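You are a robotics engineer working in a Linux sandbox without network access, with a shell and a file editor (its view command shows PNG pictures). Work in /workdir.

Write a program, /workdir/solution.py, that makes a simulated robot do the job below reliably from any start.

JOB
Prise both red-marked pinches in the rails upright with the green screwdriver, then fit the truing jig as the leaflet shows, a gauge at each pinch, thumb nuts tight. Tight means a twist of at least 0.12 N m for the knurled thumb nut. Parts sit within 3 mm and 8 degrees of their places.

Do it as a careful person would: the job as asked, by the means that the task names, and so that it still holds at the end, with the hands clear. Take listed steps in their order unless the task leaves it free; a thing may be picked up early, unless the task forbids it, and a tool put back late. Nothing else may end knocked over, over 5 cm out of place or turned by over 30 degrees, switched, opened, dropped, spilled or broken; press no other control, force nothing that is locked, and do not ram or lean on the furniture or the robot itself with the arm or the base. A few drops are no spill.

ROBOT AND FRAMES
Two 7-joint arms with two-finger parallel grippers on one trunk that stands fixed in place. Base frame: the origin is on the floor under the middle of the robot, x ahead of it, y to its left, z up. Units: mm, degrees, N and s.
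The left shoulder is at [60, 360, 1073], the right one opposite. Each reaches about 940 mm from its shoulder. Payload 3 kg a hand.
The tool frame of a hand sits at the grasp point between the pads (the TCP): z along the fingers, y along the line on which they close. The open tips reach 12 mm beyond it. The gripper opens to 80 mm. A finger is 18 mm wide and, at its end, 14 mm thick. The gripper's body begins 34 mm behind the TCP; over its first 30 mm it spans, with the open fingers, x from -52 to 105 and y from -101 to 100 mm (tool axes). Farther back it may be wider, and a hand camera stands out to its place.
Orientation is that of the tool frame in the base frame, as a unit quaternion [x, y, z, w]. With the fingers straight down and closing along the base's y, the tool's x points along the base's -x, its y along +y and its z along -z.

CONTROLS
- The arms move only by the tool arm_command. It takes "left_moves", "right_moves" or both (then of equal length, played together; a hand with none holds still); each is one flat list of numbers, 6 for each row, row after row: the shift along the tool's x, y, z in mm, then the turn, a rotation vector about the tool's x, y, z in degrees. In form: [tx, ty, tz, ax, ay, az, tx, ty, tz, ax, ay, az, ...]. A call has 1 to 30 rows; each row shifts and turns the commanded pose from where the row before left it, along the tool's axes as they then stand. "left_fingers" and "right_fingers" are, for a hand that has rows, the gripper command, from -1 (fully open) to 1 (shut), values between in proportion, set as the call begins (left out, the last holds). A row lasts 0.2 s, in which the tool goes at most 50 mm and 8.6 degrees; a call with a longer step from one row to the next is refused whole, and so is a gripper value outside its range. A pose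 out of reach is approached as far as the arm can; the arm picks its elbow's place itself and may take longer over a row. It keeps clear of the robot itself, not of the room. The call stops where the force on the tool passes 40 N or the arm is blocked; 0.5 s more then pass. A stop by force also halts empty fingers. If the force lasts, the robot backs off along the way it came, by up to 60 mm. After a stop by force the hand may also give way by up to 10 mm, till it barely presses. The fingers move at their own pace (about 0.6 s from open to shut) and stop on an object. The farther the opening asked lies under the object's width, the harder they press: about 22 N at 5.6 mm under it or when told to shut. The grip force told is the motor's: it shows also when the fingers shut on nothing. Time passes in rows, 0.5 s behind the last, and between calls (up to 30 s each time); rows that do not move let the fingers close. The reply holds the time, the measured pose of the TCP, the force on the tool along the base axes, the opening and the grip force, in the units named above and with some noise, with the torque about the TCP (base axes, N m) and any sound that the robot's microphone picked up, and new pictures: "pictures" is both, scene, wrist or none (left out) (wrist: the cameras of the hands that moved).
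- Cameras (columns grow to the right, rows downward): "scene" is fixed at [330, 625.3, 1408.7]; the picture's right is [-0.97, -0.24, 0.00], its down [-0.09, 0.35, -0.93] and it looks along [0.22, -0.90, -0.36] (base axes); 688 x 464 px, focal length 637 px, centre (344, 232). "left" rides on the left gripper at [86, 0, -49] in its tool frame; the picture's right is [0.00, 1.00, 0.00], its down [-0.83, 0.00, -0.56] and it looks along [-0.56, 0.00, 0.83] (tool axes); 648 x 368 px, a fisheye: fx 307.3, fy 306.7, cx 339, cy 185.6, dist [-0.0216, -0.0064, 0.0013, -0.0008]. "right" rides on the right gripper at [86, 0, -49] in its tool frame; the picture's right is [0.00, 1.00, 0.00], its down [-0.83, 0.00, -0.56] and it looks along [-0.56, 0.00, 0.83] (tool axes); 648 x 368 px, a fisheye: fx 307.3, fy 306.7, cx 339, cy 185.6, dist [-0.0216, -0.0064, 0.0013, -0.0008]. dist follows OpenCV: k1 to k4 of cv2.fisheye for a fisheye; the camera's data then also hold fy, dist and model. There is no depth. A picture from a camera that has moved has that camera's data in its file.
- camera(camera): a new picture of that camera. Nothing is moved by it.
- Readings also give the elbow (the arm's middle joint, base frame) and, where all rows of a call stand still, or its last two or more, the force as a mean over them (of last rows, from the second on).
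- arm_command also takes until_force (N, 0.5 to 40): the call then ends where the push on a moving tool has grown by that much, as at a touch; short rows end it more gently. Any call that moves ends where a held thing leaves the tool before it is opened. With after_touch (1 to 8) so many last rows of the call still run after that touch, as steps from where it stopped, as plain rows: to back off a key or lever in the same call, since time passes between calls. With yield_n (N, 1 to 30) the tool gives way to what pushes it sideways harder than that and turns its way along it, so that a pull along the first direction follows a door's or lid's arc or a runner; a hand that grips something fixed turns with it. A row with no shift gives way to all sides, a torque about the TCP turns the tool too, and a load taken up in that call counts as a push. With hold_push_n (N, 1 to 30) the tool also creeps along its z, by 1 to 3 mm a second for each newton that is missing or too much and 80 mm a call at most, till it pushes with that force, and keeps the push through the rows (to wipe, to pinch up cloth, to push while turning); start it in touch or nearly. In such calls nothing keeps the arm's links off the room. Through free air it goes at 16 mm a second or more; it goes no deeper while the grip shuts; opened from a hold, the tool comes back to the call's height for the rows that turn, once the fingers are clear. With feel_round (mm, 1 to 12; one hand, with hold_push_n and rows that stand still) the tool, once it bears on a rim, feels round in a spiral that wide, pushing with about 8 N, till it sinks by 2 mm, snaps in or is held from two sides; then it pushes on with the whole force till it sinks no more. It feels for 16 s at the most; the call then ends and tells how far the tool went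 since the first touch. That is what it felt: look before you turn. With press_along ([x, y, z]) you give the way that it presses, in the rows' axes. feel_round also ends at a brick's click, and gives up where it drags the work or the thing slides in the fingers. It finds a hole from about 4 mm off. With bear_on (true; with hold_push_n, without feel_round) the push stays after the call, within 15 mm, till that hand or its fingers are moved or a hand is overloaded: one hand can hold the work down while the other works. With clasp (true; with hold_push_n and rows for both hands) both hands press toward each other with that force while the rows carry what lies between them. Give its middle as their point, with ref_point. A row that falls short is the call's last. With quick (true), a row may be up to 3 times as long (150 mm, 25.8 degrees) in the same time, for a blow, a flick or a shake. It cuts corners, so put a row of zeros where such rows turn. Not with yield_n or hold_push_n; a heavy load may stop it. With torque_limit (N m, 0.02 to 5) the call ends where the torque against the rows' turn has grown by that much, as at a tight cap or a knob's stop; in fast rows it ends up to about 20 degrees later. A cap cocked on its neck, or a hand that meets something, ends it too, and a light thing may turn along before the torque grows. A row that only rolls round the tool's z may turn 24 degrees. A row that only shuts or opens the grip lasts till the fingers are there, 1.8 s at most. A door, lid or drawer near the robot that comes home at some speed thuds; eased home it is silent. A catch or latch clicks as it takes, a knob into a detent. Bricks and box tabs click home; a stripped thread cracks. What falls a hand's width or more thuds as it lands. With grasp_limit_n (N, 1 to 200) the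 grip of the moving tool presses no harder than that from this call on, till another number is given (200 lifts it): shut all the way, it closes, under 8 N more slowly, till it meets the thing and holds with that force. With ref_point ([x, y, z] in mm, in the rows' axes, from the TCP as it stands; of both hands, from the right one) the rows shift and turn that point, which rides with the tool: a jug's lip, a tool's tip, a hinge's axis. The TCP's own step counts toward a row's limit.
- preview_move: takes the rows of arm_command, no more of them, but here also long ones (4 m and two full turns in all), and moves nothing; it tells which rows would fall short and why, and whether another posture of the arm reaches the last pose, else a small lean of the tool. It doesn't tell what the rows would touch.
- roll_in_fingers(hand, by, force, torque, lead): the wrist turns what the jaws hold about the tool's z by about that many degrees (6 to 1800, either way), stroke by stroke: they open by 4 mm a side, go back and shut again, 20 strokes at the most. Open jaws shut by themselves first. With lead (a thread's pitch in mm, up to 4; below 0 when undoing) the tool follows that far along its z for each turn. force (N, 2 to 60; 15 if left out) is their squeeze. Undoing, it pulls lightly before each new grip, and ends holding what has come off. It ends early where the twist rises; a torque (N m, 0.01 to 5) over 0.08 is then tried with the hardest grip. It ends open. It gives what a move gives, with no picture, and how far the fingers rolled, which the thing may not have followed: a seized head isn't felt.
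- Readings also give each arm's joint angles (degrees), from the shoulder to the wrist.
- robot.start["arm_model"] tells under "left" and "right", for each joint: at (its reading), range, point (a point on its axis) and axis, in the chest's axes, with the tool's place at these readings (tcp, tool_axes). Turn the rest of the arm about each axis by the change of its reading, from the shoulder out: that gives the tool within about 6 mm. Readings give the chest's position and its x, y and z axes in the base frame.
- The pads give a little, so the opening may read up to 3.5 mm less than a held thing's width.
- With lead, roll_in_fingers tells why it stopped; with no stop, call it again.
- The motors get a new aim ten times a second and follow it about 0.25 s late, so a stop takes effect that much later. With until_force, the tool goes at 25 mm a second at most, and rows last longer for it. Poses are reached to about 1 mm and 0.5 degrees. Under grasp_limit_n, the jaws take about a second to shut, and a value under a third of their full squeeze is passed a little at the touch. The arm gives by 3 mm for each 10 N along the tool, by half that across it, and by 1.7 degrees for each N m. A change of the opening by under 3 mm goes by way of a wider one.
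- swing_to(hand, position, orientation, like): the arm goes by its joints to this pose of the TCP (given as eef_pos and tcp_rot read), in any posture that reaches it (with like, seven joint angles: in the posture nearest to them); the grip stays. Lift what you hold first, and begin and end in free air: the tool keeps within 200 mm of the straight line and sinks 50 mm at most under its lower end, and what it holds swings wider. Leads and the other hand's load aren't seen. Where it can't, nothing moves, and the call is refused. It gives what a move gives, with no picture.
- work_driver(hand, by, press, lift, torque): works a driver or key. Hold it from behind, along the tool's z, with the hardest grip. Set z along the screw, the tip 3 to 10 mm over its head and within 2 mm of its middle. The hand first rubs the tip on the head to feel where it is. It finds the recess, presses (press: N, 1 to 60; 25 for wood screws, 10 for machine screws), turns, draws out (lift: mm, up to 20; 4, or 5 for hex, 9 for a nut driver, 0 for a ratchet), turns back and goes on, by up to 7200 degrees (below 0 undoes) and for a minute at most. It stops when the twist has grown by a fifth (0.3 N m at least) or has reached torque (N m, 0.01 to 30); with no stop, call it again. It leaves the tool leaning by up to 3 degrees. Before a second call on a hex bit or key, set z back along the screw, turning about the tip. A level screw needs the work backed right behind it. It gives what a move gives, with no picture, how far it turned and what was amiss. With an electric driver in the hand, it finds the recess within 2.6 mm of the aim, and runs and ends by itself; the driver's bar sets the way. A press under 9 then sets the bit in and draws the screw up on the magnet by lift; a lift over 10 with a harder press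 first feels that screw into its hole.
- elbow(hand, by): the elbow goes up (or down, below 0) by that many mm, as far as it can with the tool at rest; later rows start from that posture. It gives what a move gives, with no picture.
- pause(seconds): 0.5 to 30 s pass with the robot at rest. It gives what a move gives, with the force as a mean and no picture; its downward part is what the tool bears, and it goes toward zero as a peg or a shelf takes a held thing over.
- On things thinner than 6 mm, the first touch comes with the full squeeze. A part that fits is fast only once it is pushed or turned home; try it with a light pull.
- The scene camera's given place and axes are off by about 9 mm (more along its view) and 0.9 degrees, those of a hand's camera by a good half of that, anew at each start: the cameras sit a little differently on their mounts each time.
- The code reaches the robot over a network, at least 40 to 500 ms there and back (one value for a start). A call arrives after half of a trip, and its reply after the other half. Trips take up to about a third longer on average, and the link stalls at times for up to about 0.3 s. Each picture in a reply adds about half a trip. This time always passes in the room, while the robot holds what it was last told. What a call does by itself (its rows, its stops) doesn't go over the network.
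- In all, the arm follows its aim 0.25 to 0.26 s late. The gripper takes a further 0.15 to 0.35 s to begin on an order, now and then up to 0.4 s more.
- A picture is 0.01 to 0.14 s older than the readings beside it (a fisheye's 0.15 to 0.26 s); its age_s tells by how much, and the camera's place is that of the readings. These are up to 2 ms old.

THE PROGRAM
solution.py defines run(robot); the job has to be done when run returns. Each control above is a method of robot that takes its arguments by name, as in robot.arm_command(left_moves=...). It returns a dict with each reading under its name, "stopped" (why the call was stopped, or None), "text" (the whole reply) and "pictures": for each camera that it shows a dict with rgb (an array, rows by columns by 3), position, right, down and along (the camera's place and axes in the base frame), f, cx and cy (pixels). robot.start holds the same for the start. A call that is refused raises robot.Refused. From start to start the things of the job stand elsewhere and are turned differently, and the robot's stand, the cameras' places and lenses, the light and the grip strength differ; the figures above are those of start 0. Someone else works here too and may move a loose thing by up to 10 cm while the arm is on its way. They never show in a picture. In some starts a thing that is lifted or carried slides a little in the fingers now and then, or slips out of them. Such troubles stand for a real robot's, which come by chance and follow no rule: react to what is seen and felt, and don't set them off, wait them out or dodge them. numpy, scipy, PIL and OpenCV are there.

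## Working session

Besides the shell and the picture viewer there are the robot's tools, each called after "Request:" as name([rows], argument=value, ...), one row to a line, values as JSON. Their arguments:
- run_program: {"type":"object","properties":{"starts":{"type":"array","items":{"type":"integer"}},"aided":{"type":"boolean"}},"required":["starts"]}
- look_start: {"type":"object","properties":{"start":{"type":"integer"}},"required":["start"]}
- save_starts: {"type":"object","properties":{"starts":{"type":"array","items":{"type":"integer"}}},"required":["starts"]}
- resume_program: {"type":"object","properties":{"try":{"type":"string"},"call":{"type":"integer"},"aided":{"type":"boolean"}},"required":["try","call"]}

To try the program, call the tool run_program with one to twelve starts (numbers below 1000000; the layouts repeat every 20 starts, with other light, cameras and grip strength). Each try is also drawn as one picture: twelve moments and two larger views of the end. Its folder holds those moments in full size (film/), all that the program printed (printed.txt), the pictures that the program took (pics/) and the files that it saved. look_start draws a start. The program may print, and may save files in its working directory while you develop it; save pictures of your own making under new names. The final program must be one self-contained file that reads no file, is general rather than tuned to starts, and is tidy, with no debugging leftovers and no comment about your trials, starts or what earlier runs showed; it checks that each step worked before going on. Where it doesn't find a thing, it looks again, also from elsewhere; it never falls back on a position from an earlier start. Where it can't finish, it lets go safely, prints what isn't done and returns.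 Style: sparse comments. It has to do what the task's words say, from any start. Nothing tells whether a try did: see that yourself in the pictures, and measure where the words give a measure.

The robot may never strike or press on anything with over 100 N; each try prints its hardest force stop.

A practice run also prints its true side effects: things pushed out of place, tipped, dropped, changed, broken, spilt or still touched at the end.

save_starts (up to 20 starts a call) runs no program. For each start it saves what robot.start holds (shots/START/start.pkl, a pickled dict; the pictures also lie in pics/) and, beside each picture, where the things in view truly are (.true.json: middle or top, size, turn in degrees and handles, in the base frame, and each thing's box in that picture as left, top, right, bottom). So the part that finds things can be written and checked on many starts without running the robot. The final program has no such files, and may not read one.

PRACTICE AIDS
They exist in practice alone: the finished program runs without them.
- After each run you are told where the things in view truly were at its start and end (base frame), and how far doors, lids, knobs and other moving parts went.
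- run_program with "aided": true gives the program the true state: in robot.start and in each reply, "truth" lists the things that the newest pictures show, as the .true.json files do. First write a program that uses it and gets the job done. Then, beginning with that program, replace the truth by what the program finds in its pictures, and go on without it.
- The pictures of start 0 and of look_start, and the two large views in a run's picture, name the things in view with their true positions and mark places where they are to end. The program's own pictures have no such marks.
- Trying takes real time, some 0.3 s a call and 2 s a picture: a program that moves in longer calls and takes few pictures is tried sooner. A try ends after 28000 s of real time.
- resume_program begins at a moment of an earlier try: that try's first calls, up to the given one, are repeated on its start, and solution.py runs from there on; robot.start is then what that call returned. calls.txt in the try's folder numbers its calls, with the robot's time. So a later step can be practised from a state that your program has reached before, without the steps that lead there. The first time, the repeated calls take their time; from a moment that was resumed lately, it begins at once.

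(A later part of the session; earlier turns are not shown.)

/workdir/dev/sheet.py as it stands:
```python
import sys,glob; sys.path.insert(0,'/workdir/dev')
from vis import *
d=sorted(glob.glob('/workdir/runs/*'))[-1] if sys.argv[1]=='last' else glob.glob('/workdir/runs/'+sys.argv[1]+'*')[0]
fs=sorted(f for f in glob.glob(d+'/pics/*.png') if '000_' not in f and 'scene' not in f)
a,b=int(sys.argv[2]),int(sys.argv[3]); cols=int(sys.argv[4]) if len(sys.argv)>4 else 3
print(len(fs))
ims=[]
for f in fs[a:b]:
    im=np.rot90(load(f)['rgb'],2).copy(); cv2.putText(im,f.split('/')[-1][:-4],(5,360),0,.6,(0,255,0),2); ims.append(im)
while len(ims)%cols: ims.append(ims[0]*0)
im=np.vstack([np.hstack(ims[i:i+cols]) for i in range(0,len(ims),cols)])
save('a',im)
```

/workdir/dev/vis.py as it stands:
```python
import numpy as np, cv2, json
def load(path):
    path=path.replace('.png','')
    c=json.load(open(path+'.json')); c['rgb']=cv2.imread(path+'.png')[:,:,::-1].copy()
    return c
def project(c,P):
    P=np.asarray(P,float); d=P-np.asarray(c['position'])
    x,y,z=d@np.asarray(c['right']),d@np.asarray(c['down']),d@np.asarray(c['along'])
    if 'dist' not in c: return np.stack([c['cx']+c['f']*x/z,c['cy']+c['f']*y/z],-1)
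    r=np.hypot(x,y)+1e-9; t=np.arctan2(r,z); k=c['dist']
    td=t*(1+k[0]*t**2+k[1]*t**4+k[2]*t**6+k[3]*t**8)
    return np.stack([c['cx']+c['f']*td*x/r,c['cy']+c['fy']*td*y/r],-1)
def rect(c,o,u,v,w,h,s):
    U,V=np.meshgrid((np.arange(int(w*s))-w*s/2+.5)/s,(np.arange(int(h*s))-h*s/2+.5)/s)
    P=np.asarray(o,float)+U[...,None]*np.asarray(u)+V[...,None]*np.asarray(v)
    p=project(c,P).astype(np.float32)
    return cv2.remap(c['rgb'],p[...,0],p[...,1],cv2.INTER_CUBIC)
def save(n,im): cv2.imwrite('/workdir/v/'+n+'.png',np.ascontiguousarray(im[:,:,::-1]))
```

```bash
mkdir -p /workdir/src /workdir/data; cd /workdir; cat > src/a_base.py <<'E'
"""Prises both pinches in the rails upright and fits the truing jig."""
import itertools
import math

import cv2
import numpy as np
from scipy.ndimage import map_coordinates
from scipy.optimize import least_squares
from scipy.spatial.transform import Rotation

X, Y, Z = np.eye(3)
DOWN = np.diag([-1.0, 1.0, -1.0])
LENS = np.array([86.0, 0.0, -49.0])
GAZE = np.array([-0.5629, 0.0, 0.8266])


class Trouble(Exception):
    pass


def turn(axis, degrees):
    return Rotation.from_rotvec(np.radians(degrees) * np.asarray(axis, float)).as_matrix()


def turn_vector(R):
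    return np.degrees(Rotation.from_matrix(R).as_rotvec())


def unit(v):
    return v / (np.linalg.norm(v, axis=-1, keepdims=True) + 1e-12)


def swing(a, b):
    """The shortest rotation that takes direction a to direction b."""
    c = np.cross(a, b)
    return turn(unit(c), math.degrees(math.atan2(np.linalg.norm(c), a @ b)))


def heading(v):
    return math.degrees(math.atan2(v[1], v[0]))


def slope(axis):
    return math.degrees(math.acos(min(1.0, abs(axis[2]))))


def grid(*axes):
    return np.stack(np.meshgrid(*axes, indexing='ij'), -1).reshape(-1, len(axes))


def steps(a, b, step):
    return np.linspace(a, b, int(math.ceil(abs(b - a) / step)) + 1)


class Pose:
    def __init__(self, p, R=None):
        self.p = np.array(p, float)
        self.R = np.eye(3) if R is None else np.array(R, float)

    def __call__(self, points):
        return np.asarray(points, float) @ self.R.T + self.p

    def __matmul__(self, other):
        return Pose(self(other.p), self.R @ other.R)

    def inverse(self):
        return Pose(-self.p @ self.R, self.R.T)

    def local(self, points):
        return (np.asarray(points, float) - self.p) @ self.R

    def shifted(self, d):
        return Pose(self.p + d, self.R)

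    def swung(self, Q, about):
        return Pose(about + Q @ (self.p - about), Q @ self.R)


def flat_pose(x, y, z, yaw):
    return Pose([x, y, z], turn(Z, yaw))
E
cat > src/c_space.py <<'E'


# ---------------------------------------------------------------- free space

def box_points(low, high, step):
    P = grid(*[steps(a, b, step) for a, b in zip(low, high)])
    return P[((P == low) | (P == high)).any(1)]


def drum_points(radius, low, high, step=2.5):
    rings = []
    for z in steps(low, high, step):
        for r in steps(radius, 1, 2 * step) if z in (low, high) else [radius]:
            a = np.linspace(0, 2 * np.pi, int(2 * np.pi * r / step) + 4, endpoint=False)
            rings.append(np.c_[r * np.cos(a), r * np.sin(a), np.full(len(a), z)])
    return np.vstack(rings)


def box_distance(P, low, high):
    q = np.maximum(np.asarray(low) - P, P - np.asarray(high))
    return np.linalg.norm(np.maximum(q, 0), axis=-1) + np.minimum(q.max(-1), 0)


# The hand as boxes in the tool frame, mirrored in y; a finger's y counts from its pad.
FINGER = [([-9, 0, -6], [9, 14, 12]), ([-10, 0, -16], [10, 20, -6]), ([-10.5, 0, -36], [10.5, 27, -16])]
BODY = [([-33, -101, -100], [33, 101, -34]), ([-52, -45, -100], [33, 45, -34]),
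        ([33, -12, -100], [75, 12, -45]), ([66, -20, -72], [105, 20, -30]),
        ([-55, -55, -270], [55, 55, -100])]


def corners(boxes):
    return np.vstack([grid(*zip(low, high)) for low, high in boxes]).astype(float)


def finger_room(P, opening, closed=None):
    """Distance of tool-frame points from the fingers, as they go from opening to closed."""
    P = P[(np.abs(P[:, 0]) < 40) & (np.abs(P[:, 1]) < 95) & (np.abs(P[:, 2] + 10) < 55)].copy()
    if not len(P):
        return 30.0
    y = np.abs(P[:, 1])
    P[:, 1] = y - np.clip(y, (opening if closed is None else closed) / 2, opening / 2)
    return min(30.0, *[box_distance(P, *b).min() for b in FINGER])


def body_room(P):
    P = P[(np.abs(P[:, 0] - 25) < 130) & (np.abs(P[:, 1]) < 150) & (np.abs(P[:, 2] + 150) < 170)]
    return min(50.0, *[box_distance(P, *b).min() for b in BODY]) if len(P) else 50.0


def hand_room(tool, opening, points, floor, closed=None):
    """The gaps that the fingers and the hand's body leave to the points and, for the body, the floor."""
    P = tool.local(points)
    return finger_room(P, opening, closed), min(body_room(P), tool(corners(BODY))[:, 2].min() - floor)
E
cat > src/d_arm.py <<'E'


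# ---------------------------------------------------------------- arms

class Arm:
    def __init__(self, robot, side):
        self.robot, self.side = robot, side
        self.sign = 1 if side == 'left' else -1
        self.reading = robot.start
        model = robot.start['arm_model'][side]
        self.shoulder = np.array(model['point'][0]) + robot.start['chest position']
        self.mount = np.zeros(6)
        self.load = None

    def read(self, name):
        return np.array(self.reading[self.side + '_' + name], float)

    @property
    def tool(self):
        return Pose(self.read('eef_pos'), Rotation.from_quat(self.read('tcp_rot')).as_matrix())

    @property
    def opening(self):
        return float(self.read('opening'))

    def split(self, tool):
        """A pose as place, lean and yaw, the yaw wound as the last joint allows."""
        lean = swing(-Z, tool.R[:, 2])
        yaw = heading(-(lean.T @ tool.R)[:, 0])
        middle = heading(tool.p - 207 * tool.R[:, 2] - self.shoulder) - 45 * self.sign
        return np.r_[tool.p, turn_vector(lean), middle + (yaw - middle + 180) % 360 - 180], middle

    def strain(self, tool):
        """Near 0 for an easy pose, over 1 for one that the arm can hardly take."""
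        state, middle = self.split(tool)
        wrist = tool.local(self.shoulder) + 207 * Z
        reach = math.hypot(math.hypot(*wrist[:2]) - 88, wrist[2])
        return max((reach - 560) / 140, (360 - reach) / 90, (abs(state[6] - middle) - 105) / 45, 0)

    def between(self, a, b, step=45.0, degrees=8.0):
        u, v = self.split(a)[0], self.split(b)[0]
        d = v - u
        n = math.ceil(max(np.linalg.norm(d[:3]) / step, 1.05 * np.linalg.norm(d[3:]) / degrees, 1e-3))
        states = [u + d * (i + 1) / n for i in range(n)]
        return [Pose(s[:3], turn(s[3:6], 1) @ turn(Z, s[6]) @ DOWN) for s in states]

    def through(self, stops, **pace):
        return [p for a, b in zip([self.tool] + stops, stops) for p in self.between(a, b, **pace)]

    def rows(self, poses):
        return [np.r_[a.local(b.p), turn_vector(a.R.T @ b.R)] for a, b in zip([self.tool] + poses, poses)]

    def command(self, rows, opening=None, **options):
        if opening is not None:
            options[self.side + '_fingers'] = float(np.clip(1 - opening / 40, -1, 1))
        options[self.side + '_moves'] = [float(v) for row in rows for v in row]
        self.reading = self.robot.arm_command(**options)
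        return self.reading['stopped']

    def follow(self, stops, still=2, opening=None, step=45.0, degrees=8.0, **options):
        """Moves through the stops in straight lines; returns why it ended early, if it did."""
        poses = self.through(stops, step=step, degrees=degrees)
        while len(poses) + still > 30:
            count = min(30, len(poses) - 1)
            if self.command(self.rows(poses[:count]), opening, **options):
                return self.reading['stopped']
            poses = self.between(self.tool, poses[count]) + poses[count + 1:]
        return self.command(self.rows(poses) + [np.zeros(6)] * still, opening, **options)

    def settle(self, tool, within=0.5, tries=6):
        for _ in range(tries):
            now = self.tool
            miss = now.p - tool.p
            if max(np.hypot(*miss[:2]), abs(miss[2]) / 2, np.linalg.norm(turn_vector(now.R.T @ tool.R))) < within:
                return
            if self.follow([tool]):
                return

    def grip(self, opening, **options):
        self.command([np.zeros(6)] * 5, opening, **options)
        return self.opening

    def reaches(self, stops):
        rows = self.rows(self.through(stops, step=150, degrees=30)[:30])
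        reply = self.robot.preview_move(**{self.side + '_moves': [float(v) for row in rows for v in row]})
        return not any('would fall short' in key for key in reply)

    def shoot(self):
        return Shot(self.robot.camera(camera=self.side)['pictures'][self.side], self)
E
cat > dev/prelim.py <<'E'


class Shot:
    def __init__(s,d,arm): s.d=d
def leaflet_points():
    g=grid(steps(0,1,.025),steps(-210,210,8)); return np.c_[g[:,0]*193-96.5,g[:,1],g[:,0]*265]
def view_pose(aim,yaw,pitch,roll,dist):
    R=turn(Z,yaw)@turn(X,roll)@turn(Y,pitch)@DOWN
    return Pose(aim-R@(GAZE*dist+LENS),R)
def run(robot):
    import pickle,time
    A={h:Arm(robot,h) for h in('left','right')}
    T=robot.start['truth']
    get=lambda n:[t for t in T if n in t['name']]
    sd=np.array(get('screwdriver')[0]['centre']); o=np.r_[sd[:2]-[30,225],972]
    lf=get('leaflet')[0]
    pts=np.vstack([flat_pose(*lf['centre'][:2],960,lf['yaw']+90)(leaflet_points()),drum_points(20,960,1175,6)+[sd[0],sd[1],0],box_points([-45,-140,0],[45,140,50],10)+o])
    def clear(poses): return all(min(hand_room(p,40,pts,985))>18 for p in poses)
    def travel(a,goal):
        s=a.tool
        for z in (None,1150,1200,1270):
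            st=[goal] if z is None else [s.shifted(Z*max(0,z-s.p[2])),goal.shifted(Z*max(0,z-goal.p[2])),goal]
            if clear(a.through(st,step=20,degrees=6)) and a.reaches(st):
                r=a.follow(st,still=4,opening=40)
                if r: print('STOP',r)
                return True
        print('no way'); return False
    data=[]
    def look(a,tag,aim,yaw,pitch,roll,dist):
        g=view_pose(o+aim,yaw,pitch,roll,dist)
        ok=a.strain(g)<1 and clear([g]) and travel(a,g)
        print(a.side,tag,aim,yaw,pitch,roll,dist,round(a.strain(g),2),np.round(hand_room(g,40,pts,985)),ok,(a.tool.p-g.p).round(1) if ok else '')
        if ok: data.append((tag,a.side,a.shoot().d))
    park=lambda a:travel(a,Pose([330,430*a.sign,1300],DOWN))
    park(A['right'])
    for h in A:
        a=A[h]; s=a.sign
        look(a,'over',[40,0,0],0,20,0,400); look(a,'over',[40,220*s,0],0,20,0,400)
        for aim,yaw,pitch,roll,dist in [([0,110,0],0,20,0,260),([0,60,0],0,10,25,240),([0,0,0],0,-20,0,220),([0,-60,0],0,10,-25,240),([0,-110,0],0,20,0,240),([-80,0,0],-90,34,0,240),([40,0,0],-90,34,0,260),([0,0,0],-180,60,0,220)]:
            look(a,'cal',[aim[0],aim[1]*s,0],yaw*s,pitch,roll*s,dist)
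        if h=='left':
            for yaw,pitch in((0,-10),(-50,-10),(40,-10)): look(a,'sd',[30,225,90],yaw,pitch,0,220)
            look(a,'sd',[30,225,90],0,34,0,260)
            look(a,'sur',[-80,230,0],0,20,0,220)
        else:
            for aim,yaw,pitch in(([-20,-240,0],0,20),([-20,-240,0],90,20),([-20,-240,0],90,-10),([-20,-240,0],0,-15),([120,-300,0],90,10),([-100,-300,0],90,20),([100,-250,80],70,-25)): look(a,'sur',aim,yaw,pitch,0,200)
        park(a)
    pickle.dump((data,T),open('data.pkl','wb'))
E
cat src/a_base.py src/c_space.py src/d_arm.py dev/prelim.py > solution.py
```

```text
(no output)
```

Request:
run_program(starts=[0,4,2], aided=true)

```text
start 0: the program ran to its end; ended at 92 s after 75 calls; force stops 0; side effects: none; picture: runs/012_start0/film.png
truly, at the start (base frame, mm): groove gauge middle [630.0, -203.0, 979.0], turned -90.0 degrees; groove gauge middle [630.0, -273.0, 979.0], turned -90.0 degrees; spacer middle [507.0, -335.0, 964.0], turned -8.0 degrees; spacer middle [622.0, -327.0, 964.0], turned -18.0 degrees; ball roller middle [564.0, -50.0, 979.0], turned -6.0 degrees; ball roller middle [552.0, -149.0, 973.0], turned -148.0 degrees; spacer middle [624.0, -61.0, 976.0], turned -53.0 degrees; spacer middle [492.0, -183.0, 983.0], turned 177.0 degrees; roller bridge middle [500.0, 1.0, 964.0], turned 147.0 degrees; knurled thumb nut middle [470.0, -235.0, 971.0], turned -50.0 degrees; knurled thumb nut middle [547.0, -338.0, 967.0], turned -14.0 degrees; green flat screwdriver middle [620.0, 225.0, 1070.0], turned 47.0 degrees; near pinched rail middle [588.0, 85.0, 982.0], turned to 18.0 degrees (shut -2.0, open 24.0); far pinched rail middle [592.0, -85.0, 982.0], turned to 18.0 degrees (shut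 -2.0, open 24.0); jig parts board middle [568.0, -238.0, 972.0], turned -90.0 degrees; jig leaflet middle [785.0, -20.0, 1093.0], turned -90.0 degrees
truly, at the end (base frame, mm): groove gauge middle [630.0, -203.0, 979.0], turned -90.0 degrees; groove gauge middle [630.0, -273.0, 979.0], turned -90.0 degrees; spacer middle [507.0, -335.0, 964.0], turned -8.0 degrees; spacer middle [622.0, -327.0, 964.0], turned -18.0 degrees; ball roller middle [564.0, -50.0, 979.0], turned -6.0 degrees; ball roller middle [552.0, -149.0, 973.0], turned -148.0 degrees; spacer middle [624.0, -61.0, 976.0], turned -53.0 degrees; spacer middle [492.0, -183.0, 983.0], turned 177.0 degrees; roller bridge middle [500.0, 1.0, 964.0], turned 147.0 degrees; knurled thumb nut middle [470.0, -235.0, 971.0], turned -50.0 degrees; knurled thumb nut middle [547.0, -338.0, 967.0], turned -14.0 degrees; vice jaw middle [358.0, 600.0, 970.0], slid to 0.0 (shut 0.0, open 80.0); vice screw bar middle [283.0, 600.0, 946.0], turned to 0.0 degrees (shut 0.0, open 200.0); green flat screwdriver middle [620.0, 225.0, 1070.0], turned 47.0 degrees
truly, parts that move: near pinched rail turns from -2 (shut) to 24 (open) degrees: 18 at the start, 18 to 18 on the way, 18 at the end; far pinched rail turns from -2 (shut) to 24 (open) degrees: 18 at the start, 18 to 18 on the way, 18 at the end; top tool cabinet drawer slides from 0 (shut) to 375 (open) mm: 0 at the start, 0 to 0 on the way, 0 at the end; vice jaw slides from 0 (shut) to 80 (open) mm: 0 at the start, 0 to 0 on the way, 0 at the end; vice screw bar turns from 0 (shut) to 200 (open) degrees: 0 at the start, 0 to 0 on the way, 0 at the end
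left over [40, 0, 0] 0 20 0 400 1.4 [30. 50.] False 
left over [40, 220, 0] 0 20 0 400 0.95 [30. 50.] True [ 0.1 -0.9  0.6]
left cal [0, 110, 0] 0 20 0 260 0.57 [30. -3.] False 
left cal [0, 60, 0] 0 10 25 240 0.84 [30. 50.] True [ 0.4  2.3 -0.8]
left cal [0, 0, 0] 0 -20 0 220 0 [30. 50.] True [-1.5 -1.  -0.2]
left cal [0, -60, 0] 0 10 -25 240 0.02 [30. 50.] True [-0.3  0.9  0.2]
left cal [0, -110, 0] 0 20 0 240 1.25 [30. 50.] False 
left cal [-80, 0, 0] -90 34 0 240 0.7 [30. 50.] True [ 0.8 -0.4 -0.3]
left cal [40, 0, 0] -90 34 0 260 1.28 [30. 50.] False 
left cal [0, 0, 0] -180 60 0 220 0 [30. 50.] True [ 0.6 -1.3  0.8]
left sd [30, 225, 90] 0 -10 0 220 0 [30. 50.] True [-1.   1.1 -0.5]
left sd [30, 225, 90] -50 -10 0 220 0 [30. 50.] True [ 0.3 -0.2  0.2]
left sd [30, 225, 90] 40 -10 0 220 0.05 [30. 50.] True [-0.4  0.8  1.1]
left sd [30, 225, 90] 0 34 0 260 1.42 [30. 50.] False 
left sur [-80, 230, 0] 0 20 0 220 0 [30.  1.] False 
right over [40, 0, 0] 0 20 0 400 1.4 [30. 50.] False 
right over [40, -220, 0] 0 20 0 400 0.95 [30. 50.] True [-0.9 -1.4 -0.7]
right cal [0, -110, 0] 0 20 0 260 0.57 [30. 50.] True [ 0.7  0.5 -0.4]
right cal [0, -60, 0] 0 10 -25 240 0.84 [30. 50.] True [2.  1.2 2.4]
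right cal [0, 0, 0] 0 -20 0 220 0 [30. 50.] True [-0.1  0.1 -1.2]
right cal [0, 60, 0] 0 10 25 240 0.02 [30. 50.] True [-0.8  0.7 -0.1]
right cal [0, 110, 0] 0 20 0 240 1.25 [30. -6.] False 
right cal [-80, 0, 0] 90 34 0 240 0.7 [30. 50.] True [ 0.3 -0.3 -0.7]
right cal [40, 0, 0] 90 34 0 260 1.28 [30. 50.] False 
right cal [0, 0, 0] 180 60 0 220 0 [30. 50.] True [ 1.1 -0.2  1. ]
right sur [-20, -240, 0] 0 20 0 200 0.12 [30. 50.] True [0.4 1.1 0.8]
right sur [-20, -240, 0] 90 20 0 200 0 [30. 50.] True [-0.2 -0.2  0.2]
right sur [-20, -240, 0] 90 -10 0 200 0 [30. 50.] True [-0.4 -1.2 -0.1]
right sur [-20, -240, 0] 0 -15 0 200 0 [30. 50.] True [-0.5  0.  -0.1]
right sur [120, -300, 0] 90 10 0 200 0.36 [30. 34.] True [-1.3  1.2 -0.8]
right sur [-100, -300, 0] 90 20 0 200 0 [30. 50.] True [1.9 0.1 1.9]
right sur [100, -250, 80] 70 -25 0 200 0 [30. 50.] True [-0.3 -1.5 -1.6]

start 4: the program ran to its end; ended at 98 s after 78 calls; force stops 0; side effects: none; picture: runs/012_start4/film.png
truly, at the start (base frame, mm): groove gauge middle [564.0, -209.0, 979.0], turned -89.0 degrees; groove gauge middle [565.0, -279.0, 979.0], turned -89.0 degrees; spacer middle [580.0, -322.0, 964.0], turned 76.0 degrees; spacer middle [667.0, -292.0, 964.0], turned -103.0 degrees; ball roller middle [426.0, 125.0, 965.0], turned -116.0 degrees; ball roller middle [448.0, -14.0, 965.0], turned 51.0 degrees; spacer middle [475.0, -96.0, 964.0], turned -53.0 degrees; spacer middle [415.0, -117.0, 964.0], turned 116.0 degrees; roller bridge middle [463.0, 219.0, 964.0], turned 161.0 degrees; knurled thumb nut middle [566.0, -135.0, 979.0], turned -166.0 degrees; knurled thumb nut middle [525.0, -280.0, 986.0], turned -89.0 degrees; green flat screwdriver middle [570.0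, 225.0, 1070.0], turned 47.0 degrees; near pinched rail middle [538.0, 85.0, 982.0], turned to 18.0 degrees (shut -2.0, open 24.0); jig parts board middle [503.0, -245.0, 972.0], turned -89.0 degrees; far pinched rail middle [542.0, -85.0, 982.0], turned to 18.0 degrees (shut -2.0, open 24.0); jig leaflet middle [732.0, -29.0, 1093.0], turned -91.0 degrees
truly, at the end (base frame, mm): groove gauge middle [564.0, -209.0, 979.0], turned -89.0 degrees; groove gauge middle [565.0, -279.0, 979.0], turned -89.0 degrees; spacer middle [580.0, -322.0, 964.0], turned 76.0 degrees; spacer middle [667.0, -292.0, 964.0], turned -103.0 degrees; ball roller middle [426.0, 125.0, 965.0], turned -116.0 degrees; ball roller middle [448.0, -14.0, 965.0], turned 51.0 degrees; spacer middle [475.0, -96.0, 964.0], turned -53.0 degrees; spacer middle [415.0, -117.0, 964.0], turned 116.0 degrees; roller bridge middle [463.0, 219.0, 964.0], turned 161.0 degrees; knurled thumb nut middle [566.0, -135.0, 979.0], turned -166.0 degrees; knurled thumb nut middle [525.0, -280.0, 986.0], turned -89.0 degrees; green flat screwdriver middle [570.0, 225.0, 1070.0], turned 47.0 degrees; vice jaw middle [308.0, 600.0, 970.0], slid to 0.0 (shut 0.0, open 80.0); vice screw bar middle [233.0, 600.0, 946.0], turned to 0.0 degrees (shut 0.0, open 200.0); jig parts board middle [503.0, -245.0, 972.0], turned -89.0 degrees
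truly, parts that move: near pinched rail turns from -2 (shut) to 24 (open) degrees: 18 at the start, 18 to 18 on the way, 18 at the end; far pinched rail turns from -2 (shut) to 24 (open) degrees: 18 at the start, 18 to 18 on the way, 18 at the end; top tool cabinet drawer slides from 0 (shut) to 375 (open) mm: 0 at the start, 0 to 0 on the way, 0 at the end; vice jaw slides from 0 (shut) to 80 (open) mm: 0 at the start, 0 to 0 on the way, 0 at the end; vice screw bar turns from 0 (shut) to 200 (open) degrees: 0 at the start, 0 to 0 on the way, 0 at the end
left over [40, 0, 0] 0 20 0 400 1.15 [30. 50.] False 
left over [40, 220, 0] 0 20 0 400 0.68 [30. 50.] True [-0.6  1.8  1. ]
left cal [0, 110, 0] 0 20 0 260 0.28 [30. -3.] False 
left cal [0, 60, 0] 0 10 25 240 0.6 [30. 50.] True [-0.7 -0.4 -2.5]
left cal [0, 0, 0] 0 -20 0 220 0 [30. 50.] True [ 0.9 -0.6  1.2]
left cal [0, -60, 0] 0 10 -25 240 0 [30. 50.] True [-1.1 -0.6 -0.8]
left cal [0, -110, 0] 0 20 0 240 0.99 [30. 50.] True [-0.3  0.8  0. ]
left cal [-80, 0, 0] -90 34 0 240 0.5 [30. 50.] True [ 1.5 -0.8  0.3]
left cal [40, 0, 0] -90 34 0 260 1.05 [30. 50.] False 
left cal [0, 0, 0] -180 60 0 220 0.19 [30. 50.] True [ 0.5  1.  -0.2]
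left sd [30, 225, 90] 0 -10 0 220 0 [30. 50.] True [ 0.1 -0.5  0.7]
left sd [30, 225, 90] -50 -10 0 220 0 [30. 50.] True [ 0.2  0.5 -0.2]
left sd [30, 225, 90] 40 -10 0 220 0.1 [30. 50.] True [-1.4 -1.   1.6]
left sd [30, 225, 90] 0 34 0 260 1.12 [30. 50.] False 
left sur [-80, 230, 0] 0 20 0 220 0 [30.  1.] False 
right over [40, 0, 0] 0 20 0 400 1.15 [30. 50.] False 
right over [40, -220, 0] 0 20 0 400 0.68 [30. 50.] True [-0.9  0.1 -2.4]
right cal [0, -110, 0] 0 20 0 260 0.28 [30. 50.] True [0.8 1.  1.2]
right cal [0, -60, 0] 0 10 -25 240 0.6 [30. 50.] True [ 2.1 -0.4 -2.6]
right cal [0, 0, 0] 0 -20 0 220 0 [30. 50.] True [-1.4  0.5  0.2]
right cal [0, 60, 0] 0 10 25 240 0 [30. 50.] True [-0.4  0.2  0.3]
right cal [0, 110, 0] 0 20 0 240 0.99 [30. -6.] False 
right cal [-80, 0, 0] 90 34 0 240 0.5 [30. 50.] True [-0.1  0.1  0.1]
right cal [40, 0, 0] 90 34 0 260 1.05 [30. 50.] False 
right cal [0, 0, 0] 180 60 0 220 0.19 [30. 50.] True [-0.4 -0.5  0. ]
right sur [-20, -240, 0] 0 20 0 200 0 [30. 50.] True [1.  0.3 0.2]
right sur [-20, -240, 0] 90 20 0 200 0 [30. 50.] True [-0.3  0.2 -0.3]
right sur [-20, -240, 0] 90 -10 0 200 0 [30. 50.] True [ 0.2 -1.   1.3]
right sur [-20, -240, 0] 0 -15 0 200 0.24 [30. 50.] True [-0.4  1.3 -0.1]
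right sur [120, -300, 0] 90 10 0 200 0.03 [30. 24.] True [ 0.4  1.2 -1. ]
right sur [-100, -300, 0] 90 20 0 200 0 [30. 50.] True [1.1 0.8 1. ]
right sur [100, -250, 80] 70 -25 0 200 0 [30. 50.] True [ 0.9 -0.5  0. ]

start 2: the program ran to its end; ended at 118 s after 69 calls; force stops 0; side effects: none; picture: runs/012_start2/film.png
truly, at the start (base frame, mm): groove gauge middle [617.0, -326.0, 979.0], turned -89.0 degrees; groove gauge middle [690.0, -422.0, 973.0], turned -43.0 degrees; spacer middle [509.0, -164.0, 964.0], turned 108.0 degrees; spacer middle [654.0, -128.0, 964.0], turned 114.0 degrees; ball roller middle [621.0, -30.0, 977.0], turned -61.0 degrees; ball roller middle [502.0, -66.0, 965.0], turned 26.0 degrees; spacer middle [461.0, -226.0, 964.0], turned -110.0 degrees; spacer middle [598.0, -439.0, 964.0], turned -25.0 degrees; roller bridge middle [507.0, 29.0, 964.0], turned -121.0 degrees; knurled thumb nut middle [562.0, -357.0, 986.0], turned 34.0 degrees; knurled thumb nut middle [578.0, -397.0, 986.0], turned -89.0 degrees; green flat screwdriver middle [620.0, 125.0, 1070.0], turned 47.0 degrees; near pinched rail middle [588.0, -15.0, 982.0], turned to 18.0 degrees (shut -2.0, open 24.0); jig parts board middle [556.0, -362.0, 972.0], turned -89.0 degrees; far pinched rail middle [592.0, -185.0, 982.0], turned to 18.0 degrees (shut -2.0, open 24.0); jig leaflet middle [784.0, -132.0, 1093.0], turned -91.0 degrees
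truly, at the end (base frame, mm): groove gauge middle [617.0, -326.0, 979.0], turned -89.0 degrees; groove gauge middle [690.0, -422.0, 973.0], turned -43.0 degrees; spacer middle [509.0, -164.0, 964.0], turned 108.0 degrees; spacer middle [654.0, -128.0, 964.0], turned 114.0 degrees; ball roller middle [621.0, -30.0, 977.0], turned -61.0 degrees; ball roller middle [502.0, -66.0, 965.0], turned 26.0 degrees; spacer middle [461.0, -226.0, 964.0], turned -110.0 degrees; spacer middle [598.0, -439.0, 964.0], turned -25.0 degrees; roller bridge middle [507.0, 29.0, 964.0], turned -121.0 degrees; knurled thumb nut middle [562.0, -357.0, 986.0], turned 34.0 degrees; knurled thumb nut middle [578.0, -397.0, 986.0], turned -89.0 degrees; vice jaw middle [358.0, 500.0, 970.0], slid to 0.0 (shut 0.0, open 80.0); vice screw bar middle [283.0, 500.0, 946.0], turned to 0.0 degrees (shut 0.0, open 200.0); jig parts board middle [556.0, -362.0, 972.0], turned -89.0 degrees
truly, parts that move: near pinched rail turns from -2 (shut) to 24 (open) degrees: 18 at the start, 18 to 18 on the way, 18 at the end; far pinched rail turns from -2 (shut) to 24 (open) degrees: 18 at the start, 18 to 18 on the way, 18 at the end; top tool cabinet drawer slides from 0 (shut) to 375 (open) mm: 0 at the start, 0 to 0 on the way, 0 at the end; vice jaw slides from 0 (shut) to 80 (open) mm: 0 at the start, 0 to 0 on the way, 0 at the end; vice screw bar turns from 0 (shut) to 200 (open) degrees: 0 at the start, 0 to 0 on the way, 0 at the end
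left over [40, 0, 0] 0 20 0 400 1.72 [30. 50.] False 
left over [40, 220, 0] 0 20 0 400 1.11 [30. 50.] False 
left cal [0, 110, 0] 0 20 0 260 0.85 [30. -3.] False 
left cal [0, 60, 0] 0 10 25 240 1.3 [30. 50.] False 
left cal [0, 0, 0] 0 -20 0 220 0 [30. 50.] True [0.2 0.3 0.2]
left cal [0, -60, 0] 0 10 -25 240 0.34 [30. 50.] True [ 0.9 -0.3 -0.1]
left cal [0, -110, 0] 0 20 0 240 1.67 [30. 50.] False 
left cal [-80, 0, 0] -90 34 0 240 1.24 [30. 50.] False 
left cal [40, 0, 0] -90 34 0 260 1.77 [30. 50.] False 
left cal [0, 0, 0] -180 60 0 220 0 [30. 50.] True [-0.1  0.8 -0.3]
left sd [30, 225, 90] 0 -10 0 220 0 [30. 50.] True [-2.2 -1.2 -0.3]
left sd [30, 225, 90] -50 -10 0 220 0 [30. 50.] True [ 1.9  0.4 -1.1]
left sd [30, 225, 90] 40 -10 0 220 0.25 [30. 50.] True [-1.5 -0.6  2.8]
left sd [30, 225, 90] 0 34 0 260 1.56 [30. 50.] False 
left sur [-80, 230, 0] 0 20 0 220 0 [30.  1.] False 
right over [40, 0, 0] 0 20 0 400 1.15 [30. 50.] False 
right over [40, -220, 0] 0 20 0 400 0.87 [30. 50.] True [-2.4 -1.  -2.7]
right cal [0, -110, 0] 0 20 0 260 0.39 [30. 50.] True [1.1 0.7 4.1]
right cal [0, -60, 0] 0 10 -25 240 0.43 [30. 50.] True [-2.6 -1.2 -5.3]
right cal [0, 0, 0] 0 -20 0 220 0 [30. 50.] True [ 2.5 -0.7  1.2]
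right cal [0, 60, 0] 0 10 25 240 0 [30. 50.] True [-0.4 -0.   0.8]
right cal [0, 110, 0] 0 20 0 240 0.88 [30. -6.] False 
right cal [-80, 0, 0] 90 34 0 240 0.2 [30. 50.] True [ 0.5  0.9 -0.6]
right cal [40, 0, 0] 90 34 0 260 0.84 [30. 50.] True [-0.9 -0.5  1. ]
right cal [0, 0, 0] 180 60 0 220 0.65 [30. 50.] True [ 0.6  1.  -0.1]
right sur [-20, -240, 0] 0 20 0 200 0.05 [30. 50.] True [-2.   0.6 -0.8]
right sur [-20, -240, 0] 90 20 0 200 0 [30. 50.] True [ 1.9 -0.3 -1. ]
right sur [-20, -240, 0] 90 -10 0 200 0 [30. 50.] True [ 0.2 -0.7  0.7]
right sur [-20, -240, 0] 0 -15 0 200 0 [30. 50.] True [-0.4 -1.   0.2]
right sur [120, -300, 0] 90 10 0 200 0.31 [30. 21.] True [0.2 1.4 0.1]
right sur [-100, -300, 0] 90 20 0 200 0 [30. 50.] True [-0.7 -0.9 -2.1]
right sur [100, -250, 80] 70 -25 0 200 0.03 [30. 50.] True [1.3 0.9 0.2]
```

```bash
cd /workdir; ls runs/012* runs/013* runs/014* | head -n 40; cat runs/014*/printed.txt
```

```text
runs/012_start0:
calls.txt
data.pkl
film
film.png
pics
printed.txt
solution.py

runs/012_start2:
calls.txt
data.pkl
film
film.png
pics
printed.txt
solution.py

runs/012_start4:
calls.txt
data.pkl
film
film.png
pics
printed.txt
solution.pyls: cannot access 'runs/013*': No such file or directory
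ls: cannot access 'runs/014*': No such file or directory
cat: 'runs/014*/printed.txt': No such file or directory
```

```bash
cd /workdir; for s in 0 2 4; do cp runs/012_start$s/data.pkl data/pre$s.pkl; done; python dev/sheet.py 012_start0 0 12 3; cp v/a.png v/b.png; python dev/sheet.py 012_start0 12 24 3
```

```text
23
23
```

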